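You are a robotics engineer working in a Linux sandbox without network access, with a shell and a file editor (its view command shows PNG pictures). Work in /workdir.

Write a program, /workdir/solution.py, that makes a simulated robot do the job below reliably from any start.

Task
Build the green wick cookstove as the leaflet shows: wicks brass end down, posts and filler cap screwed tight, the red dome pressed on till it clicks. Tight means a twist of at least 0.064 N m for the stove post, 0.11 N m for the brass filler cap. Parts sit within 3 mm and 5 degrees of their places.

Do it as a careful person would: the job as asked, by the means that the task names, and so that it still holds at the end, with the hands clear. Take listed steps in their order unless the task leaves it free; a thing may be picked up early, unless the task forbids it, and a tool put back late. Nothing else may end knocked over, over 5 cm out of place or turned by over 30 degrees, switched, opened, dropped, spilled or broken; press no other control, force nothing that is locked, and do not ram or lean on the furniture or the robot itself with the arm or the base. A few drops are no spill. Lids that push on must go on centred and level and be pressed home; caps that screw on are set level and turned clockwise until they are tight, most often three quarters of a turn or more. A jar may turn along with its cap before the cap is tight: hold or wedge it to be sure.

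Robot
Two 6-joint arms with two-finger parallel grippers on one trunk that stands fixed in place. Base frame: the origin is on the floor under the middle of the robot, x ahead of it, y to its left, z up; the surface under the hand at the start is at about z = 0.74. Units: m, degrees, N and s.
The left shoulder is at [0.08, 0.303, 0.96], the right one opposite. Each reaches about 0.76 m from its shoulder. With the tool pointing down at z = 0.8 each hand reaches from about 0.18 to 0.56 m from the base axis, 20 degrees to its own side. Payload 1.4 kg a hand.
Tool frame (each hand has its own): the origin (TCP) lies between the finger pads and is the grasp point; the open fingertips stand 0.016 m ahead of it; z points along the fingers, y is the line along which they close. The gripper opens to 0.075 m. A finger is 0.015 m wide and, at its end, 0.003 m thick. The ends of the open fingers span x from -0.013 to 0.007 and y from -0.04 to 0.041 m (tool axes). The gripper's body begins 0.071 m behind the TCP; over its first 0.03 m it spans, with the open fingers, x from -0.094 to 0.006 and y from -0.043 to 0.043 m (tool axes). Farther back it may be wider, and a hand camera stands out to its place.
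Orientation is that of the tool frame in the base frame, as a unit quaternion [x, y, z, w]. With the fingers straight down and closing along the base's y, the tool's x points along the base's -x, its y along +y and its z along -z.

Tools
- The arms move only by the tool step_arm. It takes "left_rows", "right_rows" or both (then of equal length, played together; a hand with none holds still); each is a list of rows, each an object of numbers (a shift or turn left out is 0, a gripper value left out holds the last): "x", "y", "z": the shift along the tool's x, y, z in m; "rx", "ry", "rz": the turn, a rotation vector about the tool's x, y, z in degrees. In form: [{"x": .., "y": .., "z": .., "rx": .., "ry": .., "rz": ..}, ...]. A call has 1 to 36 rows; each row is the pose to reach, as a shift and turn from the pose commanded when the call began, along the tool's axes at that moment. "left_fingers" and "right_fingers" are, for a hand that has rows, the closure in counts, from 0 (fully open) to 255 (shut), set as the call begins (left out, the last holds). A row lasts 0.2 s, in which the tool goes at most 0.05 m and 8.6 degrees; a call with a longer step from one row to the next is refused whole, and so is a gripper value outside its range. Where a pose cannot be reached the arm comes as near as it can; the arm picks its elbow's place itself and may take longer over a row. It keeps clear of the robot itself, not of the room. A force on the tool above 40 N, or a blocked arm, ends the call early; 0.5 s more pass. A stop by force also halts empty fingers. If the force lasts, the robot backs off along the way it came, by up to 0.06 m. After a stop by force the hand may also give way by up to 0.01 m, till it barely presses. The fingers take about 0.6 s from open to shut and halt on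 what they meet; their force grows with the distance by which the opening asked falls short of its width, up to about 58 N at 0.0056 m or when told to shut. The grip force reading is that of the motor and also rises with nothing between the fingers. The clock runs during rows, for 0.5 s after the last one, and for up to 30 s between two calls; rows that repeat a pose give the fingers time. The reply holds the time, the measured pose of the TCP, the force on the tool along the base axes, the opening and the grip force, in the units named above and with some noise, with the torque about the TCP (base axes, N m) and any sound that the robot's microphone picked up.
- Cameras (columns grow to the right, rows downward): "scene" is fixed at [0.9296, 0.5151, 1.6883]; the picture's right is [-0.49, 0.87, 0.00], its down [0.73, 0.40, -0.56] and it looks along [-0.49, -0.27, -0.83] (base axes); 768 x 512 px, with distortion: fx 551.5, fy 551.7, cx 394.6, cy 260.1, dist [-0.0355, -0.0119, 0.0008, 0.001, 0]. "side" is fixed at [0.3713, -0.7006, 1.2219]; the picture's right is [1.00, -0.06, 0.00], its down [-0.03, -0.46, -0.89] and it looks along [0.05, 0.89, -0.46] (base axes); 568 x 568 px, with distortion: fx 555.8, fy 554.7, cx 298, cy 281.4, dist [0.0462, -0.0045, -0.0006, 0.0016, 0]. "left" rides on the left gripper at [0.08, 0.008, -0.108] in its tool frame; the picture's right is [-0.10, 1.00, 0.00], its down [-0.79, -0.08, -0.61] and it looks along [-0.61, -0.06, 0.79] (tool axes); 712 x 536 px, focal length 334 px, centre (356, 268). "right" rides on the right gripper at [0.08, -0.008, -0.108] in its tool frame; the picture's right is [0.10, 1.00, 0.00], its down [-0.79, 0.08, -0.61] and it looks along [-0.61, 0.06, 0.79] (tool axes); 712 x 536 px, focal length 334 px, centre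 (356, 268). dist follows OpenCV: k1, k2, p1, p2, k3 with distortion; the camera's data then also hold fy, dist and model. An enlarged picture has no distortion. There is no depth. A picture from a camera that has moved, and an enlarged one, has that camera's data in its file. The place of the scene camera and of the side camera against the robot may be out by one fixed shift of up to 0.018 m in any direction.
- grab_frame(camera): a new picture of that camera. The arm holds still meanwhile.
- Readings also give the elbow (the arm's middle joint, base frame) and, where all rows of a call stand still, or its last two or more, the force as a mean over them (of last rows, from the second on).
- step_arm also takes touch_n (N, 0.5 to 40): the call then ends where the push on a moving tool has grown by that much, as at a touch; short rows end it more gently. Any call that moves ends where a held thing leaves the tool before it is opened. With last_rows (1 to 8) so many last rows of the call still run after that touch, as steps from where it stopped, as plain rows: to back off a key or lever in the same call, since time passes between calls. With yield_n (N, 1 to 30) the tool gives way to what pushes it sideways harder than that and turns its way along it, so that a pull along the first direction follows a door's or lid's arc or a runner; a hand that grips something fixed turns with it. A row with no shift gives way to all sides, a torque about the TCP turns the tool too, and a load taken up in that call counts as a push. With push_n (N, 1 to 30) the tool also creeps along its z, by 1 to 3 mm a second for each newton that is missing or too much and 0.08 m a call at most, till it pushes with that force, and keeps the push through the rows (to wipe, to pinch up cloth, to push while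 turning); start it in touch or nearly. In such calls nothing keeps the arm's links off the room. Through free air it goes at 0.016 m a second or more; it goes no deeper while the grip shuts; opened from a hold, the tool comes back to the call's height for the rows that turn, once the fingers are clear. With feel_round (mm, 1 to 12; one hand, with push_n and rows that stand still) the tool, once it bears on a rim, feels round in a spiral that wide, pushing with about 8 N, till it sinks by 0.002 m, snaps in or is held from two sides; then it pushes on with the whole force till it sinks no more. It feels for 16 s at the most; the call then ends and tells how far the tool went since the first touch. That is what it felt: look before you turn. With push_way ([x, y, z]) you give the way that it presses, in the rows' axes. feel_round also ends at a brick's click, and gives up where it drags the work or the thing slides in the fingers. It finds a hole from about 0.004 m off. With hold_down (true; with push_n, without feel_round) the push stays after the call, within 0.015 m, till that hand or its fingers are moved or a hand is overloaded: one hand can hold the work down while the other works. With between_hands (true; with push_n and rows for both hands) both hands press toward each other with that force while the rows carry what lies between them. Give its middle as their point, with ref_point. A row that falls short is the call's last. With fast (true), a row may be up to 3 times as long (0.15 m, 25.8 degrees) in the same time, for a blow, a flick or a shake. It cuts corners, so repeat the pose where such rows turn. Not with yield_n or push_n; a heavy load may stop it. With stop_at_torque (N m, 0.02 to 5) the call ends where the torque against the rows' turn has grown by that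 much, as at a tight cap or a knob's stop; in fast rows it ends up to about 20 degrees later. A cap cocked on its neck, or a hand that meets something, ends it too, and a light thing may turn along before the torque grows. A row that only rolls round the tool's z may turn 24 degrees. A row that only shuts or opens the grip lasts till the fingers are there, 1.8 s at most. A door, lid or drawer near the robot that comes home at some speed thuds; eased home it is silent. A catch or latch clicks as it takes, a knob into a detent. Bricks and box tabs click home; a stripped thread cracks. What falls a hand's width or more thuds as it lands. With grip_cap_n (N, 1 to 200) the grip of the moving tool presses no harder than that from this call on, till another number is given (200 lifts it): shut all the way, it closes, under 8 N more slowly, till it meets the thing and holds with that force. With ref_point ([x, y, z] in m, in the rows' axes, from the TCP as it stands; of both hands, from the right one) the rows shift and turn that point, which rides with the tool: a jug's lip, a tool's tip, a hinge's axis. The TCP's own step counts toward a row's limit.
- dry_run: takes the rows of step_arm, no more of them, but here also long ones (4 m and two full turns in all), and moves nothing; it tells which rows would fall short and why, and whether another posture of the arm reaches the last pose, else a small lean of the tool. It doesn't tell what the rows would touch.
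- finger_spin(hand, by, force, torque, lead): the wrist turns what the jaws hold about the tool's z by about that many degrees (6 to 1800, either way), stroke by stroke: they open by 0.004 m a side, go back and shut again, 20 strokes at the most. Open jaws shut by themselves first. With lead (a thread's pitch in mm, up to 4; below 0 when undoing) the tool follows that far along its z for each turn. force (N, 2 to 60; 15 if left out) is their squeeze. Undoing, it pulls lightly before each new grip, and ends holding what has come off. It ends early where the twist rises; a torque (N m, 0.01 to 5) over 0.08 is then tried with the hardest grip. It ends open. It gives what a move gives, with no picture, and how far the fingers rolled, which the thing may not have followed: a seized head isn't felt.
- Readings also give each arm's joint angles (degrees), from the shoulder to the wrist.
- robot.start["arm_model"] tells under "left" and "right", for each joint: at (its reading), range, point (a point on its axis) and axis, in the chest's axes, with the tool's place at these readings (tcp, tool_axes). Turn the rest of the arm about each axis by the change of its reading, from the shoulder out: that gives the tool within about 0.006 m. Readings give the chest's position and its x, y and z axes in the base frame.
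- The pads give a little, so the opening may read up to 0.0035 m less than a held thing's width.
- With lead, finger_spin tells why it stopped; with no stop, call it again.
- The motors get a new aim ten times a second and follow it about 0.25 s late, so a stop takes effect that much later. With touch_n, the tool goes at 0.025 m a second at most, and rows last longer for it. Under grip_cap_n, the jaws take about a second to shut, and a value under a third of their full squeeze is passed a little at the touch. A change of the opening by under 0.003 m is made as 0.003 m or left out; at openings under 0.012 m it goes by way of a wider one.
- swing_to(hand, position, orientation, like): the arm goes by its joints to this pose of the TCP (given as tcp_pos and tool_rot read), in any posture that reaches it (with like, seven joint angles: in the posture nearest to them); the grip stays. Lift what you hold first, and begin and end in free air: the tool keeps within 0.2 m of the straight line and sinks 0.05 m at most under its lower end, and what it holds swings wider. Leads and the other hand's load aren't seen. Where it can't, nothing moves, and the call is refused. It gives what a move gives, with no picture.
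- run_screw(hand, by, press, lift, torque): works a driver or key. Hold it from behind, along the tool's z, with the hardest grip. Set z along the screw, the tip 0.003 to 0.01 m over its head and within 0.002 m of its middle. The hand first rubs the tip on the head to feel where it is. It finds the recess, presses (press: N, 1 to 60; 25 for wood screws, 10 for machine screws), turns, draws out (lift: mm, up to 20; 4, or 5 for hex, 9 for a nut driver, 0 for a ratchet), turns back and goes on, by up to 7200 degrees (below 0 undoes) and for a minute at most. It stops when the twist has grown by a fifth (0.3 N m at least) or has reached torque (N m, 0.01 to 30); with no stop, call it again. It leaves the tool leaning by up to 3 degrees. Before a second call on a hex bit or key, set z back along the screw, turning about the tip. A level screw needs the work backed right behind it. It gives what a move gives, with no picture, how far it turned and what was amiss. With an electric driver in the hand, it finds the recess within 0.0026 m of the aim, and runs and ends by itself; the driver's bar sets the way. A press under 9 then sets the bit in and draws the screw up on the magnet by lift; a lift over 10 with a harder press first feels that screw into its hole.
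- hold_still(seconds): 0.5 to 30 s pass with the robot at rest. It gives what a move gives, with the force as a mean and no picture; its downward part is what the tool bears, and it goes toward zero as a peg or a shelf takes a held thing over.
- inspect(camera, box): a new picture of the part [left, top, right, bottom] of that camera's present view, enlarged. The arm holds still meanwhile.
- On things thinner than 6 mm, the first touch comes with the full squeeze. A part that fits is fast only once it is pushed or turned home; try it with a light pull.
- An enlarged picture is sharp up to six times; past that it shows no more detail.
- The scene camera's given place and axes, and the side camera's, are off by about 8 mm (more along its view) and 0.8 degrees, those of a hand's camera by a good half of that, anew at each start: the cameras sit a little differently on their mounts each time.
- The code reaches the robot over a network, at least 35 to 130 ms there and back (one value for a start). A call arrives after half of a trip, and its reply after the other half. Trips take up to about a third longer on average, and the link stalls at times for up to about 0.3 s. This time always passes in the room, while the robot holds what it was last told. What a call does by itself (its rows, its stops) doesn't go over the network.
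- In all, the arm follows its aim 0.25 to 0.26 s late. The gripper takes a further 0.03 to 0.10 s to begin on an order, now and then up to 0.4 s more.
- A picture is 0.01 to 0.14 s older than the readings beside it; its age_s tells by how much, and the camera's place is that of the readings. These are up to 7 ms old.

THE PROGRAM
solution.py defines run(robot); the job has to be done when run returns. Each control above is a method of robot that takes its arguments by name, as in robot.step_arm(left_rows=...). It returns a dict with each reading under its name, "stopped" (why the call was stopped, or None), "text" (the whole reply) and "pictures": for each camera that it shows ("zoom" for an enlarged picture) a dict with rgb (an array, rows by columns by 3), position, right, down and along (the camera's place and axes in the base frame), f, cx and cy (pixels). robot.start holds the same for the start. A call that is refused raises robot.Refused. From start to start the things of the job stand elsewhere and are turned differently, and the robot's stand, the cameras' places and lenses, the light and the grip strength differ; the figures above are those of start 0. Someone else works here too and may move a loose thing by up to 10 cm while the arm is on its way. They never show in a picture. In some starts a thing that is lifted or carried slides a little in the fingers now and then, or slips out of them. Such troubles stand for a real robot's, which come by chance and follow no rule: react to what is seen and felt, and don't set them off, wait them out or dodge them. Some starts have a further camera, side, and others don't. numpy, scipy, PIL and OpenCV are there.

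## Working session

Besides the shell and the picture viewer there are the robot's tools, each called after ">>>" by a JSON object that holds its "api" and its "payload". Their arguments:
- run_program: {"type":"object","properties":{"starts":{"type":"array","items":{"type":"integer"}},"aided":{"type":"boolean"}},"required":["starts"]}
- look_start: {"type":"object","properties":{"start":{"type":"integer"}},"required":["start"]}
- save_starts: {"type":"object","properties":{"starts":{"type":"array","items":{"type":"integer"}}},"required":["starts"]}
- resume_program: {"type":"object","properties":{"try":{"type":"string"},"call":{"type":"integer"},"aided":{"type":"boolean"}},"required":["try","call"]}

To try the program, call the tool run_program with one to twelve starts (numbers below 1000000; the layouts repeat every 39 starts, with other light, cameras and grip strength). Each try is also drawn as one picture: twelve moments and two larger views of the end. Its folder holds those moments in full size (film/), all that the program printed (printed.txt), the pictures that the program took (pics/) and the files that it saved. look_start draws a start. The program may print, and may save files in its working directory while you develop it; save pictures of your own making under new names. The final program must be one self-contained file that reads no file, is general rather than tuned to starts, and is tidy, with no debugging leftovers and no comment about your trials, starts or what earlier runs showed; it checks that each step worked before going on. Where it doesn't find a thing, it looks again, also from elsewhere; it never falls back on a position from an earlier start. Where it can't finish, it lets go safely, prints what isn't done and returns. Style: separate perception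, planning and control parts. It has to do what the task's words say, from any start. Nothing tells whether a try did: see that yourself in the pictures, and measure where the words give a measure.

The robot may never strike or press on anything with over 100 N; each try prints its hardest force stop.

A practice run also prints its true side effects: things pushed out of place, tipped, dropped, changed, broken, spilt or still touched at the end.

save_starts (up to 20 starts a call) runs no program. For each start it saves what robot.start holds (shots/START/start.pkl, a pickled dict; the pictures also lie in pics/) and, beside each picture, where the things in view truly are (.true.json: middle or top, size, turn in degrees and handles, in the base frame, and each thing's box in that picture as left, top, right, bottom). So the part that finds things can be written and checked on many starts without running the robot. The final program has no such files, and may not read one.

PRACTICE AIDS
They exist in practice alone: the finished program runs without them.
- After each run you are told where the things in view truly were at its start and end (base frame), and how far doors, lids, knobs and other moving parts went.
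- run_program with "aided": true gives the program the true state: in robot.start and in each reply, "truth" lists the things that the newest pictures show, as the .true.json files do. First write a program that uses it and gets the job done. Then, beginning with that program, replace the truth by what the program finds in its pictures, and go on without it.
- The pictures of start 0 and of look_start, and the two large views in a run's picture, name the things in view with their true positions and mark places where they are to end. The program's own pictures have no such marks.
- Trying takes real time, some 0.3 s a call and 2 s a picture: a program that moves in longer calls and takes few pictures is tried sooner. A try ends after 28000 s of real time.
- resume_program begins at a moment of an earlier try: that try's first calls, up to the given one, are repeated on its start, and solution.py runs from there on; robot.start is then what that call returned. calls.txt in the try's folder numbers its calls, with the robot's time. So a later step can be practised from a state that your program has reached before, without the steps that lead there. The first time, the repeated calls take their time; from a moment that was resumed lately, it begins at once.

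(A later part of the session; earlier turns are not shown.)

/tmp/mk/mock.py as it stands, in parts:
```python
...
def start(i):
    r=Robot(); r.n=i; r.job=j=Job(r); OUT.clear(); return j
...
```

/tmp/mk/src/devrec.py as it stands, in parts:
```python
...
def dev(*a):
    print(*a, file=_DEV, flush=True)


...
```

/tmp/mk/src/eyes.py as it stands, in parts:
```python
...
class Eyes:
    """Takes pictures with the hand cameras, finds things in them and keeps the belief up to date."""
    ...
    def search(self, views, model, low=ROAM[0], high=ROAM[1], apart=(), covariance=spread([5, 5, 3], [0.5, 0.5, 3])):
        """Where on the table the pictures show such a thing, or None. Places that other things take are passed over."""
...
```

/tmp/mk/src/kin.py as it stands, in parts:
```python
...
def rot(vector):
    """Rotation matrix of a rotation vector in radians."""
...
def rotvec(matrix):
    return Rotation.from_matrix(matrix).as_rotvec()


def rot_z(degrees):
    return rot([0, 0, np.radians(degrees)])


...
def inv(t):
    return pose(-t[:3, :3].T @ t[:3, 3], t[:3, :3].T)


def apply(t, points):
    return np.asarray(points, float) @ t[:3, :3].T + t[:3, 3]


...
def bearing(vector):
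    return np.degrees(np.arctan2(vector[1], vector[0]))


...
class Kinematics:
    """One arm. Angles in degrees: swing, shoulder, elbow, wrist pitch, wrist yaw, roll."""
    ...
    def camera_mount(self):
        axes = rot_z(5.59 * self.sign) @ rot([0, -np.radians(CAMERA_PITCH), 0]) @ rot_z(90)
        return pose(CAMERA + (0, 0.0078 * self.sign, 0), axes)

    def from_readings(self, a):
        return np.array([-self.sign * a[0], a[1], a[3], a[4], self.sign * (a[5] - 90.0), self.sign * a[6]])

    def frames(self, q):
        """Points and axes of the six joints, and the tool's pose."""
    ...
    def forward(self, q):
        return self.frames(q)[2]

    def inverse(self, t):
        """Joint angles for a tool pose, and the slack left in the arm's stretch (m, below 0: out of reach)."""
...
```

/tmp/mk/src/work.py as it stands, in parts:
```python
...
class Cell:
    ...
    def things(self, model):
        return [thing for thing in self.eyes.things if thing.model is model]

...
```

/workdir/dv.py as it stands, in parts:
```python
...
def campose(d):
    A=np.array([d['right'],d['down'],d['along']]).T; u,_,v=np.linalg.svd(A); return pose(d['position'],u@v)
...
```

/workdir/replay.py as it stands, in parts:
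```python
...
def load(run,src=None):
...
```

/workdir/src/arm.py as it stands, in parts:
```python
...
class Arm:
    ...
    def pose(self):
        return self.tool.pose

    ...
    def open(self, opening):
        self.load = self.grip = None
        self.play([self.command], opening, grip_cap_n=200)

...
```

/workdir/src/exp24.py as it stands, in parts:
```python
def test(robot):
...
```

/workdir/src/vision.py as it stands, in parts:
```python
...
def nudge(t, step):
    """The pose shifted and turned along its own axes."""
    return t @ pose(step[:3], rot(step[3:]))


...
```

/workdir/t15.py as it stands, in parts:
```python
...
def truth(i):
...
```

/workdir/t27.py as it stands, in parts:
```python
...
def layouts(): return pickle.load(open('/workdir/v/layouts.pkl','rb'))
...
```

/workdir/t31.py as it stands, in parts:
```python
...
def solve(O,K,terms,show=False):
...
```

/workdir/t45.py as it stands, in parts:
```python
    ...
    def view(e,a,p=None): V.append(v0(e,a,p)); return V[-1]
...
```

```bash
cd /workdir; cat > t48.py <<'E'
from dv import *
from parts import *
import re,collections,os
L=pickle.load(open('v/layouts.pkl','rb'))
K={s:Kinematics(s) for s in ('left','right')}
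D=collections.defaultdict(list)
for run in sorted(glob.glob('runs/02[4-9]_*')+glob.glob('runs/03[0-9]_*')):
    if not os.path.exists(run+'/log.pkl'): continue
    st=int(run.split('start')[1]); dev=open(run+'/dev.txt').read()
    m=re.search(r'\[(\d+) [^\]]*\] gripped',dev); stop=int(m[1]) if m else 1e9
    log=pickle.load(open(run+'/log.pkl','rb')); last={}; n=0; still={}
    if not re.search(r'\[[1-9] |\[1\d ',dev): print('resumed',run); continue
    for nm,kw,r,p in log:
        if nm!='note': n+=1
        if p:
            d=list(p.values())[0]; last[kw['camera']]=d
        if nm=='note' and kw=='observe' and r['score']>.6 and r['name']=='tank' and n<stop:
            s=min(last,key=lambda s:np.linalg.norm(last[s]['position']-r['camera'][:3,3])); t=campose(last[s])@inv(K[s].camera_mount())
            D[st,s].append((run[5:8],n,t,r['fit'],r['score']))
for k in D: print(k,len(D[k]),collections.Counter(d[0] for d in D[k]))
pickle.dump(dict(D),open('v/tankobs.pkl','wb'))
print(L[33].keys()); print(L[33]['tank'])
E
python t48.py; cat src/exp21.py | head -50; python - <<'E'
import json
d=json.load(open('/workdir/shots/33/pics/000_scene.true.json')) if __import__('os').path.exists('/workdir/shots/33/pics/000_scene.true.json') else None
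print(str(d)[:700])
E
```

```text
resumed runs/030_start10
resumed runs/030_start11
resumed runs/030_start12
resumed runs/030_start15
resumed runs/030_start17
resumed runs/030_start5
resumed runs/030_start6
resumed runs/030_start9
(1, 'left') 8 Counter({'024': 4, '028': 4})
(1, 'right') 8 Counter({'024': 4, '028': 4})
(30, 'left') 48 Counter({'025': 29, '026': 15, '024': 4})
(30, 'right') 49 Counter({'025': 29, '026': 16, '024': 4})
(33, 'left') 53 Counter({'025': 29, '026': 16, '024': 4, '033': 4})
(33, 'right') 53 Counter({'025': 29, '026': 16, '024': 4, '033': 4})
(36, 'left') 4 Counter({'024': 4})
(36, 'right') 4 Counter({'024': 4})
(0, 'left') 4 Counter({'027': 4})
(0, 'right') 4 Counter({'027': 4})
(21, 'left') 4 Counter({'027': 4})
(21, 'right') 4 Counter({'027': 4})
(2, 'left') 4 Counter({'028': 4})
(2, 'right') 4 Counter({'028': 4})
(3, 'left') 4 Counter({'029': 4})
(3, 'right') 4 Counter({'029': 4})
(4, 'left') 4 Counter({'029': 4})
(4, 'right') 4 Counter({'029': 4})
(12, 'left') 12 Counter({'031': 4, '032': 4, '033': 4})
(12, 'right') 12 Counter({'031': 4, '032': 4, '033': 4})
(6, 'left') 8 Counter({'031': 4, '032': 4})
(6, 'right') 8 Counter({'031': 4, '032': 4})
dict_keys(['tank', 'inner sleeve', 'outer sleeve', 'heat shield', 'flame spreader', 'pot ring', 'wick block', 'post block', 'red dome', 'filler cap'])
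[[-0.0175  0.9998  0.      0.481 ]
 [-0.9998 -0.0175  0.      0.052 ]
 [ 0.      0.      1.      0.74  ]
 [ 0.      0.      0.      1.    ]]
def test(robot):
    job = Job(robot)
    cell, fit = job.cell, job.fitter
    cell.survey()
    job.layout = Layout(cell.eyes.things)
    job.arrange()
    debug('checkpoint', 'arranged', job)
    for model, offs in ((POST, [(2.5, 0), (0, 2.5), (-2, -2), (3.5, -1)]), (CAP, [(2.5, 0), (-2, 2)]), (SHIELD, [(2.5, 0), (0, 2.5), (-2.5, 0), (0, -2.5)])):
        try:
            part, seat = job.next_pair(model)
            job.fetch(part, seat)
            arm = fit.pick(part, seat)
            turn = fit.line_up(arm, seat)
            for off in offs:
                wrong = Seat(seat.parent, inv(seat.parent.pose) @ pose(np.r_[off, 0] * MM) @ seat.pose, *(np.array([seat.rest, seat.depth, seat.rise, seat.play]) / MM))
                near = seat.depth + 0.007
                dev('--- offset', model.name, off)
                for height in np.r_[np.arange(near + 0.005, seat.miss(part.pose)[1] - 0.004, 0.03)[::-1], near]:
                    fit.lower(arm, wrong, turn, max(MM, seat.miss(part.pose)[1] - height))
                fit.belief.loosen(part, leeway(part) / 9)
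                fit.sight(arm, part, seat, near=True)
                fit.lower(arm, wrong, turn, seat.miss(part.pose)[1] - seat.depth - 0.002)
                debug('rel', 'before', arm, seat)
                t0 = REC.log[-1][2]['clock']
                arm.play([arm.command] * 3, push_n=4, feel_round=5, push_way=[float(v) for v in -arm.pose[2, :3]])
                dev('felt for', REC.log[-1][2]['clock'] - t0, 'cmd-read', offset(arm.read, arm.command) * U)
                debug('rel', 'after', arm, seat)
                arm.command = arm.read
                arm.play([arm.command] * 3)
                debug('rel', 'still', arm, seat)
                fit.belief.loosen(part, leeway(part)); fit.belief.loosen(seat.parent, leeway(seat.parent))
                fit.sight(arm, part, seat, near=True)
                debug('rel', 'seen', arm, seat)
                debug('truth', model.name)
                if model in THREADS: fit.lower(arm, seat, turn + 20, 0)
                arm.lift(near + 0.022 - seat.miss(part.pose)[1], 0.005)
                debug('rel', 'lifted', arm, seat)
            fit.place(arm, seat)
            job.done.append(part)
        except Trouble as t:
            dev('TROUBLE', t)
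            break
{'time_s': 0.0, 'things': [{'name': 'green stove tank', 'centre': [0.481, 0.052, 0.792], 'size': [0.228, 0.228, 0.104], 'yaw': -91.0, 'tilt': 0, 'foot_top_z': [0.74, 0.844], 'box': [290, 173, 405, 272]}, {'name': 'stove wick', 'centre': [0.343, 0.337, 0.783], 'size': [0.008, 0.008, 0.07], 'yaw': -80.0, 'tilt': 0, 'foot_top_z': [0.748, 0.818], 'box': [463, 297, 470, 316]}, {'name': 'stove wick', 'centre': [0.349, 0.302, 0.783], 'size': [0.008, 0.008, 0.07], 'yaw': -80.0, 'tilt': 0, 'foot_top_z': [0.748, 0.818], 'box': [452, 281, 459, 301]}, {'name': 'stove wick', 'centre': [0.356, 0.266, 0.783], 'size': [0.008, 0.008, 0.07], 'yaw': -80.0, 'tilt': 0, 'foot_top_z': [0.748, 0.818], 'box': [441, 
```

```bash
cd /workdir; grep -n "def offset" -A12 src/vision.py; grep -n "def nudge" -A6 src/vision.py;  grep -n "def carry" -A8 src/vision.py; grep -n "def spread" -A6 src/vision.py; cat > t49.py <<'E'
from dv import *
from parts import *
from scipy.optimize import least_squares
np.set_printoptions(precision=2,suppress=True,linewidth=200)
L=pickle.load(open('v/layouts.pkl','rb')); D=pickle.load(open('v/tankobs.pkl','rb'))
def jac(k,q):
    p,a,t=k.frames(q); return np.c_[np.cross(a,t[:3,3]-p),a].T,t
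def model(name,k,q,x):
    if name=='A': return k.forward(q+x[:6])
    J,t=jac(k,q)
    if name in('B','Bl'): e=np.r_[J[:3]@np.radians(x[6:12]),J[3:]@np.radians(x[:6])]
    if name=='B': return pose(t[:3,3]+e[:3],rot(e[3:])@t[:3,:3])
    return k.forward(q+np.degrees(np.linalg.solve(J,e)))
for key in [(30,'left'),(30,'right'),(33,'left'),(33,'right')]:
    k=Kinematics(key[1]); T=L[key[0]]['tank']; M=k.camera_mount()
    obs=[(k.inverse(d[2]),d[3]) for d in D[key]]; obs=[(q,f,sl) for (q,sl),f in obs if sl>.012]
    print(key,len(obs))
    for name,free in (('A',0),('A',1),('B',0),('Bl',0),('Bl',1)):
        def res(x,raw=False):
            m=nudge(M,x[12:18]*np.r_[[1e-3]*3,[np.pi/180]*3]); tk=nudge(T,x[18:24]*np.r_[[1e-3]*3,[np.pi/180]*3]); R=[]
            for q,f,sl in obs:
                p=model(name,k,q,x)@m@f; R.append(np.r_[(p-tk)[:3,3]*1e3,np.degrees(rotvec(p[:3,:3]@tk[:3,:3].T))])
            R=np.array(R)
            if raw: return R
            return np.r_[(R/[.7,.7,.7,.15,.15,.2]).ravel(),x[:6]/3,x[6:12]/3,x[12:15]/4.5,x[15:18]/.4,x[18:24]/([20,20,.3,.05,.05,3] if free else [.4,.4,.3,.05,.05,.5])]
        s=least_squares(res,np.zeros(24),loss='soft_l1',f_scale=2); R=res(s.x,True); x=s.x
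        print(' ',name,free,'cost %.0f'%s.cost,'mad',np.median(abs(R),0)*1.48,'rot',x[:6],'pos',x[6:12],'mount',x[12:18],'tank',x[[18,19,23]])
E
python t49.py
```

```text
76:def offset(a, b):
77-    """The step that nudges pose a to pose b."""
78-    d = inv(a) @ b
79-    return np.r_[d[:3, 3], rotvec(d[:3, :3])]
80-
81-
82-def spread(shift, turn):
83-    """Covariance of a pose from standard deviations in mm and degrees."""
84-    return np.diag(np.r_[np.broadcast_to(shift, 3) * MM, np.radians(np.broadcast_to(turn, 3))] ** 2)
85-
86-
87-def carry(t):
88-    """Matrix that turns a step of the frame t into the same step of the frame that t is given in."""
71:def nudge(t, step):
72-    """The pose shifted and turned along its own axes."""
73-    return t @ pose(step[:3], rot(step[3:]))
74-
75-
76-def offset(a, b):
77-    """The step that nudges pose a to pose b."""
87:def carry(t):
88-    """Matrix that turns a step of the frame t into the same step of the frame that t is given in."""
89-    r, (x, y, z) = t[:3, :3], t[:3, 3]
90-    return np.block([[r, np.array([[0, -z, y], [z, 0, -x], [-y, x, 0]]) @ r], [np.zeros((3, 3)), r]])
91-
92-
93-def edge_rates(picture, edges, normal, t):
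94-    """How many pixels each edge point moves along its normal for each unit of a step of the pose t."""
95-    p = edges.point
82:def spread(shift, turn):
83-    """Covariance of a pose from standard deviations in mm and degrees."""
84-    return np.diag(np.r_[np.broadcast_to(shift, 3) * MM, np.radians(np.broadcast_to(turn, 3))] ** 2)
85-
86-
87-def carry(t):
88-    """Matrix that turns a step of the frame t into the same step of the frame that t is given in."""
(30, 'left') 37
  A 0 cost 164 mad [0.4  0.81 0.49 0.13 0.09 0.25] rot [ 0.72 -0.08  0.78  2.37 -1.66 -4.05] pos [ 0.  0. -0.  0. -0. -0.] mount [-2.32  2.48 10.17  0.25  0.09  0.2 ] tank [-0.6  -9.85  0.15]
  A 1 cost 112 mad [0.41 0.84 0.72 0.11 0.11 0.24] rot [ 1.07  0.01  0.76  2.54 -1.61 -4.08] pos [ 0.  0. -0. -0. -0. -0.] mount [-2.46  3.13  9.42  0.27  0.09  0.21] tank [-4.48 -9.88  0.49]
  B 0 cost 151 mad [0.41 0.76 1.03 0.14 0.11 0.3 ] rot [ 0.83  1.07  1.07  1.07 -1.49 -4.19] pos [ 0.97 -0.44  1.12  1.42 -2.43 -3.2 ] mount [-1.6   1.44 10.84  0.23  0.07  0.21] tank [-0.59 -7.56  0.16]
  Bl 0 cost 150 mad [0.38 0.67 0.97 0.13 0.13 0.29] rot [ 0.78  1.08  1.08  1.08 -1.41 -4.18] pos [ 1.06 -0.45  1.12  1.43 -2.55 -1.52] mount [-0.49  0.9  10.84  0.23  0.09  0.2 ] tank [-0.58 -7.65  0.17]
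  Bl 1 cost 104 mad [0.43 0.68 0.55 0.1  0.12 0.28] rot [ 0.65  1.13  1.13  1.13 -1.33 -4.23] pos [ 0.96  0.09  0.66  2.53 -3.17 -1.78] mount [-0.71  3.06  9.18  0.27  0.07  0.2 ] tank [ -0.73 -12.1    0.01]
(30, 'right') 33
  A 0 cost 98 mad [1.3  0.58 0.62 0.12 0.12 0.17] rot [-0.92  0.25  0.78  0.61  0.87  1.51] pos [-0. -0.  0.  0.  0. -0.] mount [ 1.39  0.32  2.57 -0.17 -0.16 -0.19] tank [ 0.45 -0.76 -1.34]
  A 1 cost 89 mad [1.21 0.66 0.82 0.13 0.12 0.17] rot [-0.49  0.15  0.94  0.71  0.86  1.52] pos [ 0.  0. -0.  0. -0.  0.] mount [ 1.57  0.65  1.91 -0.16 -0.17 -0.2 ] tank [-1.38 -5.13 -0.91]
  B 0 cost 92 mad [1.19 0.42 0.71 0.12 0.11 0.17] rot [-0.83  0.59  0.59  0.59  0.68  1.54] pos [-1.06  0.24  0.79  0.44  1.62  0.34] mount [ 0.2   0.22  2.59 -0.17 -0.14 -0.21] tank [ 0.34 -0.55 -1.29]
  Bl 0 cost 93 mad [1.19 0.47 0.7  0.13 0.11 0.17] rot [-0.84  0.59  0.59  0.59  0.65  1.61] pos [-1.08  0.25  0.77  0.44  1.66  0.06] mount [ 0.06  0.09  2.59 -0.17 -0.16 -0.16] tank [ 0.34 -0.57 -1.3 ]
  Bl 1 cost 84 mad [1.12 0.52 0.9  0.12 0.12 0.18] rot [-0.36  0.6   0.6   0.6   0.66  1.62] pos [-0.46  0.22  0.87  0.8   1.79  0.52] mount [ 0.51  1.01  1.83 -0.15 -0.12 -0.16] tank [-3.   -6.71 -0.77]
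(33, 'left') 40
  A 0 cost 102 mad [0.68 1.06 0.49 0.09 0.07 0.16] rot [ 0.83  0.05  0.38  1.12 -0.96  1.62] pos [-0.  0.  0.  0.  0.  0.] mount [-5.34  0.43 -3.62  0.25 -0.19 -0.08] tank [-0.44 -3.54  1.  ]
  A 1 cost 82 mad [0.55 1.02 0.33 0.1  0.07 0.16] rot [ 0.6   0.07  0.4   1.23 -0.93  1.62] pos [-0. -0. -0. -0. -0.  0.] mount [-5.47  0.84 -4.14  0.28 -0.17 -0.07] tank [ 0.29 -5.69  0.8 ]
  B 0 cost 86 mad [0.7  0.78 0.53 0.09 0.08 0.23] rot [ 0.52  0.57  0.57  0.57 -0.66  1.56] pos [ 1.14 -0.16  0.52  0.61 -1.95  0.09] mount [-6.2  -0.2  -2.83  0.26 -0.15 -0.05] tank [-0.42 -2.03  0.74]
  Bl 0 cost 86 mad [0.68 0.79 0.53 0.09 0.08 0.23] rot [ 0.5   0.57  0.57  0.57 -0.67  1.51] pos [ 1.13 -0.15  0.52  0.62 -1.94  1.76] mount [-4.95 -0.32 -2.89  0.26 -0.14 -0.08] tank [-0.42 -2.12  0.72]
  Bl 1 cost 70 mad [0.55 0.9  0.52 0.09 0.07 0.23] rot [ 0.1   0.59  0.59  0.59 -0.65  1.51] pos [ 0.7   0.2   0.24  1.38 -2.17  1.67] mount [-5.14  1.11 -4.14  0.29 -0.15 -0.08] tank [ 1.88 -6.68  0.32]
(33, 'right') 37
  A 0 cost 167 mad [0.94 0.8  0.52 0.07 0.09 0.18] rot [ 0.4  -0.33  0.46 -2.72 -1.43 -2.84] pos [ 0. -0.  0.  0. -0. -0.] mount [-0.23  0.26 -3.77  0.   -0.1  -0.02] tank [-1.17  9.64  0.13]
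  A 1 cost 112 mad [0.8  0.57 0.37 0.05 0.06 0.18] rot [-0.   -0.09  0.19 -2.78 -1.45 -2.85] pos [-0.  0. -0.  0.  0.  0.] mount [-0.37  0.7  -3.19  0.03 -0.1  -0.01] tank [ 0.57 13.98 -0.29]
  B 0 cost 164 mad [0.98 0.86 0.69 0.05 0.09 0.19] rot [ 0.17 -0.89 -0.89 -0.89 -1.35 -2.72] pos [ 0.47 -0.17  0.35 -2.26 -1.28  0.11] mount [ 2.08  1.93 -4.19  0.05 -0.09  0.08] tank [-1.16  7.9   0.03]
  Bl 0 cost 161 mad [0.96 0.85 0.76 0.05 0.09 0.18] rot [ 0.19 -0.88 -0.88 -0.89 -1.44 -2.77] pos [ 0.49 -0.15  0.34 -2.2  -1.25 -0.47] mount [ 1.57  1.95 -4.26  0.06 -0.01  0.03] tank [-1.22  7.35  0.05]
  Bl 1 cost 111 mad [0.6  0.72 0.37 0.05 0.08 0.18] rot [-0.22 -0.9  -0.9  -0.9  -1.46 -2.76] pos [ 0.06 -0.06  0.19 -2.76 -1.33 -0.93] mount [ 1.15  1.09 -3.27  0.03 -0.03  0.03] tank [-0.06 13.26 -0.39]
```

```bash
cd /workdir; cat > t50.py <<'E'
# adds the stretch scans of run 033 to v/tankobs.pkl
import replay,numpy as np,sys,pickle
D=pickle.load(open('/workdir/v/tankobs.pkl','rb'))
for st in (12,33):
    S,r=replay.load('/workdir/runs/033_start%d'%st); S.debug=lambda *a:None; S.dev=lambda *a:None
    fit0=S.Eyes.fit
    def fit(e,view,thing,more=0.0):
        f=fit0(e,view,thing,more)
        if thing.model is S.TANK and not np.isscalar(more) and e.things[1:]:
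            arm=view.frame.parent; a=[a for a in e.arms if a.tool is arm][0]
            D[st,a.side].append(('033s',r.n,a.read,f.pose,f.score))
        return f
    S.Eyes.fit=fit
    try: S.test(r)
    except Exception as e: print(repr(e))
pickle.dump(D,open('/workdir/v/tankobs2.pkl','wb'))
E
time python t50.py; cat > t51.py <<'E'
from dv import *
from parts import *
from scipy.optimize import least_squares
np.set_printoptions(precision=2,suppress=True,linewidth=220)
L=pickle.load(open('v/layouts.pkl','rb')); D=pickle.load(open('v/tankobs2.pkl','rb'))
UU=np.r_[[1e-3]*3,[np.pi/180]*3]
def jac(k,q):
    p,a,t=k.frames(q); return np.c_[np.cross(a,t[:3,3]-p),a].T,t
def model(name,k,q,x):
    if name=='A': return k.forward(q+x[:6])
    if name=='T': return pose(x[6:9]*1e-3)@k.forward(q+x[:6])
    J,t=jac(k,q+x[:6]*(name=='L2')); e=np.r_[x[6:9]*1e-3,0,0,0]
    return k.forward(q+x[:6]+np.degrees(np.linalg.solve(J,e)))
if __name__=='__main__':
  for key in [(30,'left'),(30,'right'),(33,'left'),(33,'right'),(12,'left'),(12,'right')]:
    k=Kinematics(key[1]); T=L[key[0]]['tank']; M=k.camera_mount()
    obs=[(k.inverse(d[2]),d[3],d[0]) for d in D[key]]; obs=[(q,f,sl) for (q,sl),f,rn in obs if sl>.012 or rn!='025']
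    s0=pickle.load(open('shots/%d/start.pkl'%key[0],'rb')); q0=k.from_readings(s0[key[1]+'_joint angles'])
    print(key,len(obs),'q0',q0)
    for name in ('A','T','L','L2'):
        def res(x,raw=False):
            m=nudge(M,x[12:18]*UU); tk=nudge(T,x[18:24]*UU*[.3,.3,.1,.02,.02,1]); R=[]
            for q,f,sl in obs:
                p=model(name,k,q,x)@m@f; R.append(np.r_[(p-tk)[:3,3]*1e3,np.degrees(rotvec(p[:3,:3]@tk[:3,:3].T))])
            R=np.array(R)
            if raw: return R
            R=(R/[.7,.7,.7,.15,.15,.2]).ravel(); R=np.sign(R)*np.sqrt(8*(np.sqrt(1+R**2/4)-1))
            return np.r_[R,x[:6]/[.6,.6,.6,3,3,3],x[6:12]/15,x[12:15]/4.5,x[15:18]/.4,x[18:24]]
        s=least_squares(res,np.zeros(24)); R=res(s.x,True); x=s.x
        print(' ',name,'cost %.0f'%s.cost,'mad',np.median(abs(R),0)*1.48,'d',x[:6],'c',x[6:9],'mount',x[12:18],'tank',x[[18,19,23]])
    print('   -shift at start',-(k.forward(q0+x[:6])-k.forward(q0))[:3,3]*1e3)
E
python t51.py
```

```text
(30, 'left') 48 q0 [-13.9  10.7  86.1  83.    0.2  13.7]
  A cost 1130 mad [2.27 1.28 2.17 0.15 0.12 0.22] d [ 0.78  1.82 -1.56  3.13 -1.19 -4.5 ] c [0. 0. 0.] mount [-1.22  5.6  10.26  0.35  0.1   0.22] tank [-2.69 -4.36 -0.06]
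  T cost 1052 mad [1.53 1.53 1.94 0.17 0.19 0.22] d [ 1.09  0.9  -0.84  3.5  -1.25 -4.48] c [ 6.48 -6.38 -2.74] mount [-2.18  4.02  8.22  0.26  0.16  0.28] tank [-0.01 -0.01  0.26]
  L cost 814 mad [1.5  1.19 1.23 0.18 0.26 0.21] d [ 1.74  0.22  1.99  1.43 -1.31 -4.54] c [  9.11 -14.03  12.84] mount [-3.01 -1.85 10.68  0.23  0.11  0.25] tank [1.86 2.87 0.8 ]
  L2 cost 830 mad [1.56 1.51 1.29 0.16 0.28 0.22] d [ 2.03  0.28  1.82  1.58 -1.21 -4.58] c [  9.62 -16.64  11.62] mount [-2.9  -1.35  9.59  0.21  0.08  0.23] tank [2.33 3.57 1.07]
   -shift at start [ 11.   -12.28   6.05]
(30, 'right') 47 q0 [ 42.2  13.   89.9  76.8  -0.1 -42. ]
  A cost 215 mad [1.31 0.97 1.03 0.11 0.14 0.24] d [-0.73  0.64  0.11  1.07  0.64  1.68] c [ 0. -0. -0.] mount [ 1.21  0.89  2.66 -0.11 -0.18 -0.2 ] tank [ 0.7  -0.98 -1.09]
  T cost 211 mad [1.31 0.94 0.85 0.12 0.15 0.24] d [-0.02  0.53  0.29  1.05  0.65  1.68] c [ 5.69 -4.28  0.54] mount [ 1.39  0.23  2.36 -0.14 -0.18 -0.21] tank [-0.01 -0.01 -0.37]
  L cost 196 mad [1.26 0.88 0.95 0.11 0.18 0.25] d [-0.91  0.41  1.23  0.33  0.66  1.71] c [2.19 3.72 6.6 ] mount [ 1.81 -2.58  2.25 -0.21 -0.18 -0.22] tank [-1.01  1.03 -1.23]
  L2 cost 196 mad [1.18 0.88 0.95 0.11 0.17 0.25] d [-0.55  0.38  1.27  0.31  0.66  1.71] c [4.79 1.39 6.35] mount [ 1.79 -2.43  2.08 -0.21 -0.18 -0.22] tank [-0.93  1.01 -0.87]
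   -shift at start [3.95 6.15 6.08]
(33, 'left') 71 q0 [ 41.3   3.6  94.   82.1   0.4 -41.1]
  A cost 280 mad [0.9  0.8  0.75 0.08 0.08 0.14] d [ 0.67  0.75 -0.57  1.56 -0.67  1.38] c [0. 0. 0.] mount [-5.21  1.67 -3.49  0.36 -0.15 -0.04] tank [-1.93 -3.57  0.73]
  T cost 251 mad [0.79 0.85 0.74 0.1  0.1  0.14] d [ 0.13  0.46 -0.52  1.89 -0.67  1.39] c [ 5.84  2.   -2.47] mount [-5.44  1.71 -4.79  0.28 -0.14 -0.02] tank [ 0.   -0.01  0.2 ]
  L cost 230 mad [0.83 1.01 0.67 0.1  0.1  0.14] d [ 0.53  0.3   0.19  1.36 -0.66  1.35] c [ 5.19 -1.69  1.4 ] mount [-5.49  0.15 -4.26  0.27 -0.16 -0.04] tank [0.49 0.74 0.56]
  L2 cost 229 mad [0.83 0.98 0.65 0.09 0.1  0.14] d [ 0.83  0.29  0.24  1.31 -0.66  1.34] c [ 4.02 -3.88  1.53] mount [-5.47  0.12 -4.29  0.28 -0.17 -0.04] tank [0.55 0.78 0.85]
   -shift at start [6.06 4.11 1.57]
(33, 'right') 71 q0 [ 42.8  14.4  88.1  77.3  -0.2 -42.5]
  A cost 1655 mad [1.52 1.45 2.4  0.13 0.11 0.15] d [ 0.96 -1.35  1.56 -2.72 -1.45 -2.78] c [ 0. -0.  0.] mount [ 0.15 -3.07 -4.69 -0.13 -0.1  -0.01] tank [-4.91  5.9   0.73]
  T cost 1505 mad [0.98 1.18 0.71 0.09 0.07 0.15] d [-0.3  -0.16  0.21 -2.76 -1.49 -2.83] c [-15.86   3.34  -0.66] mount [-0.42  0.85 -3.37 -0.01 -0.1   0.  ] tank [ 0.    0.02 -0.6 ]
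  L cost 1528 mad [1.11 0.91 0.94 0.09 0.08 0.14] d [-0.02 -0.39  0.95 -3.17 -1.52 -2.81] c [-11.94   2.94   2.86] mount [-0.29 -0.96 -3.47 -0.05 -0.11 -0.01] tank [-1.08  1.32 -0.31]
  L2 cost 1526 mad [1.09 0.91 0.91 0.09 0.07 0.15] d [ 0.07 -0.39  0.89 -3.16 -1.46 -2.82] c [-11.64   1.98   2.42] mount [-0.25 -0.78 -3.45 -0.04 -0.11 -0.01] tank [-0.87  1.1  -0.21]
   -shift at start [-9.62 -5.8   3.63]
(12, 'left') 31 q0 [ 42.9   4.  100.4  75.5   0.5 -42.7]
  A cost 634 mad [1.67 1.13 1.41 0.04 0.11 0.11] d [-0.13  2.79 -3.53  4.83  1.87 -0.27] c [-0.  0. -0.] mount [2.1  0.87 6.6  0.18 0.18 0.1 ] tank [-0.5  -1.3  -0.41]
  T cost 562 mad [2.32 0.65 1.46 0.09 0.08 0.1 ] d [ 0.67  0.56 -4.15  7.8   1.92 -0.32] c [ 11.03 -12.38 -33.48] mount [ 1.95 12.06 -3.29  0.06  0.12  0.07] tank [-0.01 -0.02  0.33]
  L cost 397 mad [0.57 0.85 0.6  0.06 0.09 0.1 ] d [ 0.78  0.06 -0.02  4.19  1.87 -0.46] c [ 11.21 -13.31  -2.44] mount [ 0.86 -1.11  4.2   0.07  0.04  0.02] tank [0.14 0.42 0.24]
  L2 cost 397 mad [0.58 0.89 0.51 0.05 0.09 0.1 ] d [ 1.1   0.06  0.09  4.03  1.95 -0.47] c [ 10.22 -15.68  -1.92] mount [ 0.8  -1.19  4.23  0.1   0.03  0.02] tank [0.16 0.36 0.57]
   -shift at start [20.04  4.25 -3.46]
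(12, 'right') 31 q0 [ 42.4  13.6  89.2  76.8  -0.  -42.2]
  A cost 158 mad [0.68 0.53 0.56 0.06 0.08 0.06] d [-0.76  1.67 -2.7   2.84  1.15  3.65] c [ 0. -0.  0.] mount [ 4.02  0.17  8.37  1.01 -0.51 -0.57] tank [-0.09  0.01 -0.11]
  T cost 153 mad [0.62 0.49 0.6  0.06 0.08 0.06] d [-0.28  2.18 -2.22  1.76  1.13  3.59] c [ 0.93 -7.95 13.72] mount [ 5.77 -6.13 12.98  1.1  -0.47 -0.57] tank [-0.01 -0.    0.33]
  L cost 151 mad [0.6  0.55 0.6  0.06 0.08 0.05] d [ 0.27  2.02 -1.96  1.62  1.15  3.53] c [  4.58 -12.43  11.89] mount [ 5.41 -4.17 12.5   1.18 -0.55 -0.62] tank [ 0.09 -0.03  0.79]
  L2 cost 153 mad [0.65 0.53 0.63 0.06 0.08 0.06] d [ 0.19  2.05 -2.06  1.65  1.18  3.51] c [  4.06 -11.91  11.79] mount [ 5.47 -4.22 12.55  1.19 -0.54 -0.62] tank [ 0.08 -0.03  0.71]
   -shift at start [ 1.26 -2.03  0.74]
real	1m40.408s
user	1m39.033s
sys	0m2.261s
```

```bash
cd /workdir; cat > t52.py <<'E'
from dv import *
from parts import *
from scipy.optimize import least_squares
np.set_printoptions(precision=2,suppress=True,linewidth=220)
L=pickle.load(open('v/layouts.pkl','rb')); D=pickle.load(open('v/tankobs2.pkl','rb'))
UU=np.r_[[1e-3]*3,[np.pi/180]*3]
def jac(k,q):
    p,a,t=k.frames(q); return np.c_[np.cross(a,t[:3,3]-p),a].T,t
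def model(lam,k,q,x):
    J,t=jac(k,q); e=np.r_[x[6:9]*1e-3,0,0,0]
    return k.forward(q+x[:6]+np.degrees(J.T@np.linalg.solve(J@J.T+lam**2*np.eye(6),e)))
def data(key):
    k=Kinematics(key[1]); obs=[(*k.inverse(d[2]),d[3],d[0],d[1]) for d in D[key]]; out=[]
    for i,(q,sl,f,rn,n) in enumerate(obs):
        if rn=='025' and sl<.03: continue
        if rn=='033s' and i+1<len(obs) and obs[i+1][3]=='033s' and obs[i+1][4]-n==2: continue
        out.append((q,f,sl,rn))
    return k,out
if __name__=='__main__':
  for key in [(30,'left'),(30,'right'),(33,'left'),(33,'right'),(12,'left'),(12,'right')]:
    k,obs=data(key); T=L[key[0]]['tank']; M=k.camera_mount(); b=bearing(T[:3,3]-k.base)
    print(key,len(obs),'bearing %.0f'%b)
    x=np.zeros(24)
    for lam in (0,.01,.015,.02,.03,.05):
        def res(x,raw=False):
            m=nudge(M,x[12:18]*UU); tk=nudge(T,x[18:24]*UU*[.3,.3,.1,.02,.02,.5]); R=[]
            for q,f,sl,rn in obs:
                p=model(lam,k,q,x)@m@f; R.append(np.r_[rot_z(-b)@(p-tk)[:3,3]*1e3,np.degrees(rotvec(p[:3,:3]@tk[:3,:3].T))])
            R=np.array(R)
            if raw: return R
            R=(R/[.7,.7,.7,.15,.15,.2]).ravel(); R=np.sign(R)*np.sqrt(8*(np.sqrt(1+R**2/4)-1))
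            return np.r_[R,x[:6]/[.6,.6,.6,3,3,3],x[6:12]/15,x[12:15]/4.5,x[15:18]/.4,x[18:24]]
        s=least_squares(res,x); R=res(s.x,True); x=s.x
        print(' ',lam,'cost %.0f'%s.cost,'rms',np.sqrt((R**2).mean(0)),'d',x[:6],'c',rot_z(-b)@x[6:9],'mount',x[12:18],'tank',x[[18,19,23]])
E
time python t52.py
```

```text
(30, 'left') 45 bearing -30
  0 cost 754 rms [4.15 1.07 3.22 0.45 0.81 0.27] d [ 1.32  0.24  1.98  1.44 -1.3  -4.61] c [14.95 -3.87 12.88] mount [-3.   -1.79 10.62  0.22  0.1   0.25] tank [1.74 2.63 0.63]
  0.01 cost 769 rms [4.   1.14 3.17 0.45 0.81 0.27] d [ 1.35  0.23  2.2   1.28 -1.29 -4.63] c [16.09 -4.29 14.46] mount [-3.01 -2.48 10.41  0.19  0.1   0.25] tank [2.04 3.11 0.66]
  0.015 cost 787 rms [4.13 1.07 3.44 0.45 0.82 0.27] d [ 1.35  0.24  1.97  1.49 -1.3  -4.61] c [15.86 -4.27 12.56] mount [-2.98 -1.52  9.97  0.2   0.11  0.25] tank [1.87 2.85 0.7 ]
  0.02 cost 799 rms [4.63 0.98 3.79 0.45 0.83 0.27] d [ 1.35  0.25  1.64  1.77 -1.3  -4.58] c [15.21 -4.26  9.63] mount [-2.92 -0.02  9.47  0.22  0.12  0.26] tank [1.51 2.26 0.77]
  0.03 cost 807 rms [4.96 0.92 4.02 0.46 0.84 0.27] d [ 1.43  0.21  1.41  2.01 -1.3  -4.56] c [15.26 -4.97  6.74] mount [-2.8   1.68  8.62  0.24  0.12  0.26] tank [1.12 1.58 0.97]
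  0.05 cost 812 rms [4.93 0.92 4.12 0.46 0.85 0.26] d [ 1.65  0.04  1.37  2.2  -1.29 -4.56] c [17.11 -7.25  3.55] mount [-2.54  3.92  7.    0.26  0.11  0.25] tank [0.72 0.81 1.4 ]
(30, 'right') 43 bearing 41
  0 cost 180 rms [1.16 0.82 1.2  0.14 0.16 0.23] d [-0.26  0.47  1.04  0.49  0.59  1.7 ] c [ 3.71 -5.1   5.83] mount [ 2.11 -2.23  2.36 -0.24 -0.15 -0.2 ] tank [-0.85  0.86 -1.21]
  0.01 cost 180 rms [1.18 0.82 1.22 0.14 0.16 0.23] d [-0.27  0.46  0.96  0.56  0.59  1.7 ] c [ 3.54 -4.97  5.02] mount [ 2.06 -1.76  2.33 -0.23 -0.15 -0.2 ] tank [-0.72  0.71 -1.24]
  0.015 cost 179 rms [1.19 0.82 1.22 0.14 0.16 0.23] d [-0.3   0.44  0.92  0.62  0.59  1.69] c [ 3.5  -4.69  4.28] mount [ 2.02 -1.31  2.26 -0.22 -0.15 -0.2 ] tank [-0.62  0.57 -1.31]
  0.02 cost 178 rms [1.17 0.83 1.22 0.14 0.16 0.23] d [-0.36  0.4   0.93  0.63  0.59  1.69] c [ 3.64 -4.1   3.74] mount [ 1.99 -0.92  2.14 -0.21 -0.15 -0.2 ] tank [-0.54  0.45 -1.43]
  0.03 cost 177 rms [1.15 0.84 1.21 0.13 0.16 0.23] d [-0.55  0.33  0.99  0.64  0.6   1.69] c [ 4.1  -2.27  2.91] mount [ 1.92 -0.25  1.84 -0.2  -0.15 -0.2 ] tank [-0.42  0.26 -1.8 ]
  0.05 cost 178 rms [1.14 0.86 1.21 0.13 0.16 0.23] d [-0.95  0.24  1.02  0.69  0.6   1.7 ] c [4.91 1.68 1.5 ] mount [ 1.84  0.85  1.31 -0.19 -0.13 -0.18] tank [-0.26 -0.07 -2.56]
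(33, 'left') 56 bearing -31
  0 cost 163 rms [1.   0.88 0.94 0.11 0.15 0.18] d [ 0.35  0.27  0.2   1.36 -0.66  1.33] c [5.23 2.78 0.91] mount [-5.44  0.48 -4.34  0.26 -0.17 -0.05] tank [0.42 0.58 0.71]
  0.01 cost 161 rms [0.97 0.87 0.93 0.11 0.15 0.18] d [ 0.42  0.24  0.28  1.31 -0.66  1.32] c [5.44 2.17 1.12] mount [-5.43  0.46 -4.34  0.27 -0.17 -0.05] tank [0.44 0.58 0.84]
  0.015 cost 159 rms [0.96 0.87 0.93 0.11 0.15 0.18] d [ 0.5   0.21  0.34  1.28 -0.66  1.32] c [5.6  1.44 1.13] mount [-5.41  0.55 -4.38  0.27 -0.18 -0.05] tank [0.42 0.51 1.  ]
  0.02 cost 157 rms [0.93 0.87 0.92 0.1  0.15 0.18] d [ 0.62  0.17  0.4   1.26 -0.66  1.32] c [5.76 0.44 1.02] mount [-5.4   0.72 -4.45  0.28 -0.18 -0.05] tank [0.38 0.38 1.22]
  0.03 cost 153 rms [0.9  0.87 0.89 0.1  0.15 0.18] d [ 0.91  0.09  0.5   1.22 -0.67  1.31] c [ 6.11 -2.07  0.63] mount [-5.38  1.18 -4.65  0.29 -0.19 -0.06] tank [0.28 0.06 1.78]
  0.05 cost 149 rms [0.88 0.89 0.84 0.1  0.15 0.18] d [ 1.34 -0.02  0.6   1.2  -0.66  1.29] c [ 6.82 -5.95 -0.3 ] mount [-5.38  2.08 -5.14  0.31 -0.21 -0.08] tank [ 0.04 -0.56  2.57]
(33, 'right') 54 bearing 40
  0 cost 1099 rms [7.09 0.81 5.84 0.67 0.82 0.11] d [-0.11 -0.2   1.14 -3.52 -1.55 -2.78] c [-7.81 10.74  6.86] mount [-0.04 -2.74 -3.11 -0.08 -0.07  0.01] tank [-0.91  1.02 -0.78]
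  0.01 cost 1090 rms [7.   0.8  5.82 0.67 0.82 0.11] d [-0.1  -0.19  0.95 -3.36 -1.55 -2.78] c [-8.3  10.7   5.17] mount [-0.12 -1.79 -3.24 -0.07 -0.07  0.01] tank [-0.64  0.71 -0.77]
  0.015 cost 1081 rms [6.86 0.79 5.77 0.67 0.82 0.11] d [-0.09 -0.17  0.71 -3.17 -1.55 -2.79] c [-8.96 10.74  3.34] mount [-0.22 -0.84 -3.32 -0.06 -0.08  0.01] tank [-0.37  0.39 -0.78]
  0.02 cost 1070 rms [6.64 0.78 5.68 0.67 0.82 0.11] d [-0.1  -0.12  0.42 -2.95 -1.56 -2.8 ] c [-9.91 10.92  1.43] mount [-0.32  0.06 -3.27 -0.04 -0.08  0.01] tank [-0.1   0.07 -0.81]
  0.03 cost 1057 rms [6.15 0.74 5.46 0.67 0.83 0.11] d [-0.14  0.04 -0.13 -2.62 -1.57 -2.8 ] c [-12.39  11.49  -0.36] mount [-0.36  0.48 -2.51 -0.02 -0.07  0.02] tank [ 0.18 -0.27 -0.89]
  0.05 cost 1073 rms [6.01 0.7  5.37 0.68 0.83 0.12] d [ 0.16  0.4  -0.16 -2.92 -1.56 -2.81] c [-15.42   8.41   5.46] mount [ 0.19 -3.13 -0.57 -0.06 -0.06  0.01] tank [-0.4   0.49 -0.28]
(12, 'left') 19 bearing -24
  0 cost 24 rms [0.38 0.65 0.54 0.05 0.06 0.12] d [ 0.39  0.06 -0.33  4.47  1.88 -0.45] c [15.43 -4.05 -4.93] mount [ 0.91 -0.27  3.67  0.05  0.05  0.03] tank [ 0.13  0.35 -0.16]
  0.01 cost 22 rms [0.3  0.67 0.47 0.06 0.06 0.12] d [ 0.41 -0.    0.05  4.17  1.88 -0.46] c [15.99 -4.25 -2.62] mount [ 0.87 -1.11  3.97  0.05  0.04  0.03] tank [ 0.16  0.43 -0.15]
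  0.015 cost 22 rms [0.31 0.68 0.41 0.06 0.06 0.12] d [ 0.43 -0.06  0.37  3.92  1.88 -0.47] c [16.63 -4.41 -0.85] mount [ 0.83 -1.67  4.08  0.04  0.04  0.02] tank [ 0.18  0.51 -0.15]
  0.02 cost 24 rms [0.41 0.68 0.39 0.06 0.07 0.12] d [ 0.44 -0.1   0.55  3.79  1.89 -0.48] c [17.27 -4.54 -0.14] mount [ 0.81 -1.71  3.9   0.04  0.03  0.02] tank [ 0.19  0.54 -0.13]
  0.03 cost 26 rms [0.59 0.65 0.43 0.06 0.07 0.12] d [ 0.47 -0.14  0.59  3.8   1.89 -0.48] c [18.27 -4.81 -1.57] mount [ 0.85 -0.3   2.88  0.04  0.03  0.01] tank [ 0.18  0.48 -0.09]
  0.05 cost 28 rms [0.76 0.55 0.51 0.06 0.07 0.12] d [ 0.51 -0.28  0.72  3.82  1.9  -0.51] c [20.92 -5.19 -5.34] mount [0.92 3.13 0.46 0.06 0.01 0.  ] tank [ 0.12  0.27 -0.06]
(12, 'right') 19 bearing 37
  0 cost 67 rms [0.74 0.5  0.86 0.16 0.17 0.08] d [-0.03  2.02 -1.6   1.34  1.21  3.51] c [-0.48 -9.15 14.11] mount [ 5.47 -5.6   9.95  1.09 -0.58 -0.65] tank [0.03 0.05 0.96]
  0.01 cost 67 rms [0.75 0.5  0.86 0.17 0.17 0.08] d [-0.06  2.   -1.46  1.24  1.21  3.52] c [-0.18 -8.63 14.51] mount [ 5.29 -5.53  9.78  1.09 -0.58 -0.64] tank [0.02 0.04 0.92]
  0.015 cost 66 rms [0.75 0.51 0.85 0.17 0.17 0.07] d [-0.09  1.97 -1.34  1.14  1.21  3.54] c [ 0.13 -8.11 14.83] mount [ 5.13 -5.39  9.62  1.09 -0.57 -0.64] tank [0.02 0.04 0.88]
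  0.02 cost 66 rms [0.76 0.51 0.85 0.17 0.17 0.07] d [-0.13  1.94 -1.21  1.04  1.2   3.55] c [ 0.44 -7.56 15.05] mount [ 4.95 -5.12  9.44  1.09 -0.56 -0.62] tank [0.03 0.03 0.84]
  0.03 cost 65 rms [0.76 0.53 0.82 0.18 0.18 0.07] d [-0.2   1.89 -1.02  0.89  1.18  3.58] c [ 1.   -6.58 15.08] mount [ 4.62 -4.29  9.06  1.12 -0.53 -0.6 ] tank [0.04 0.   0.76]
  0.05 cost 63 rms [0.77 0.55 0.76 0.19 0.18 0.07] d [-0.31  1.85 -0.79  0.67  1.13  3.62] c [ 2.15 -5.18 14.95] mount [ 4.23 -2.52  8.29  1.16 -0.47 -0.54] tank [ 0.06 -0.05  0.63]
real	1m24.589s
user	1m24.711s
sys	0m0.044s
```

```bash
cd /workdir; cat > t53.py <<'E'
from dv import *
from parts import *
import re,collections,os
K={s:Kinematics(s) for s in ('left','right')}
MODELS={m.name:m for m in globals().copy().values() if isinstance(m,Model)}
D=collections.defaultdict(list)
for run in sorted(glob.glob('runs/02[4-9]_*')+glob.glob('runs/03[1-9]_*')):
    if not os.path.exists(run+'/log.pkl'): continue
    st=int(run.split('start')[1]); log=pickle.load(open(run+'/log.pkl','rb')); last={}; truth={}; n=0; cnt=0
    for nm,kw,r,p in log:
        if nm!='note': n+=1
        if p:
            d=list(p.values())[0]; last[kw['camera']]=d; truth[kw['camera']]=r.get('truth',[])
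        if nm=='note' and kw=='observe' and r['score']>.6 and r['name'] in ('tank','wick block','post block','outer sleeve','heat shield','inner sleeve','pot ring','post','wick'):
            s=min(last,key=lambda s:np.linalg.norm(last[s]['position']-r['camera'][:3,3])); t=campose(last[s])@inv(K[s].camera_mount())
            m=MODELS[r['name']]; c=apply(r['camera']@r['fit'],[0,0,0])
            key={'tank':'tank','wick block':'block','post block':'block','post':'stove post','wick':'stove wick'}.get(r['name'],r['name'].split()[-1])
            T=[x for x in truth[s] if key in x['name'] and np.hypot(*(np.array(x['centre'][:2])-c[:2]))<.025 and abs(x['foot_top_z'][0]-c[2])<.008]
            if T and r['name'] not in('post','wick') and abs(T[0]['foot_top_z'][0]-.74)<.0015:
                D[st,s].append((run[5:8],n,t,r['fit'],r['name'],np.r_[T[0]['centre'][:2],.74],T[0]['yaw'])); cnt+=1
    print(run,cnt)
for k in D: print(k,len(D[k]),collections.Counter(d[4] for d in D[k]))
pickle.dump(dict(D),open('v/allobs.pkl','wb'))
E
python t53.py
```

```text
runs/024_start1 37
runs/024_start30 11
runs/024_start33 51
runs/024_start36 8
runs/025_start30 57
runs/025_start33 57
runs/026_start30 0
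runs/026_start33 0
runs/027_start0 41
runs/027_start21 99
runs/028_start1 66
runs/028_start2 22
runs/029_start3 170
runs/029_start4 105
runs/031_start12 37
runs/031_start6 43
runs/032_start12 29
runs/032_start6 48
runs/033_start12 6
runs/033_start33 8
(1, 'left') 51 Counter({'tank': 49, 'heat shield': 2})
(1, 'right') 52 Counter({'tank': 52})
(30, 'left') 33 Counter({'tank': 33})
(30, 'right') 35 Counter({'tank': 35})
(33, 'left') 66 Counter({'tank': 66})
(33, 'right') 50 Counter({'tank': 50})
(36, 'left') 4 Counter({'tank': 4})
(36, 'right') 4 Counter({'tank': 4})
(0, 'left') 18 Counter({'tank': 16, 'heat shield': 2})
(0, 'right') 23 Counter({'tank': 21, 'pot ring': 2})
(21, 'left') 41 Counter({'tank': 29, 'heat shield': 11, 'pot ring': 1})
(21, 'right') 58 Counter({'tank': 48, 'pot ring': 9, 'heat shield': 1})
(2, 'left') 9 Counter({'tank': 9})
(2, 'right') 13 Counter({'tank': 13})
(3, 'left') 109 Counter({'tank': 100, 'heat shield': 4, 'inner sleeve': 3, 'outer sleeve': 2})
(3, 'right') 61 Counter({'tank': 59, 'pot ring': 2})
(4, 'left') 60 Counter({'tank': 56, 'inner sleeve': 2, 'outer sleeve': 2})
(4, 'right') 45 Counter({'tank': 44, 'inner sleeve': 1})
(12, 'left') 38 Counter({'tank': 34, 'inner sleeve': 2, 'outer sleeve': 2})
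(12, 'right') 34 Counter({'tank': 34})
(6, 'left') 48 Counter({'tank': 42, 'inner sleeve': 2, 'outer sleeve': 2, 'heat shield': 2})
(6, 'right') 43 Counter({'tank': 43})
```

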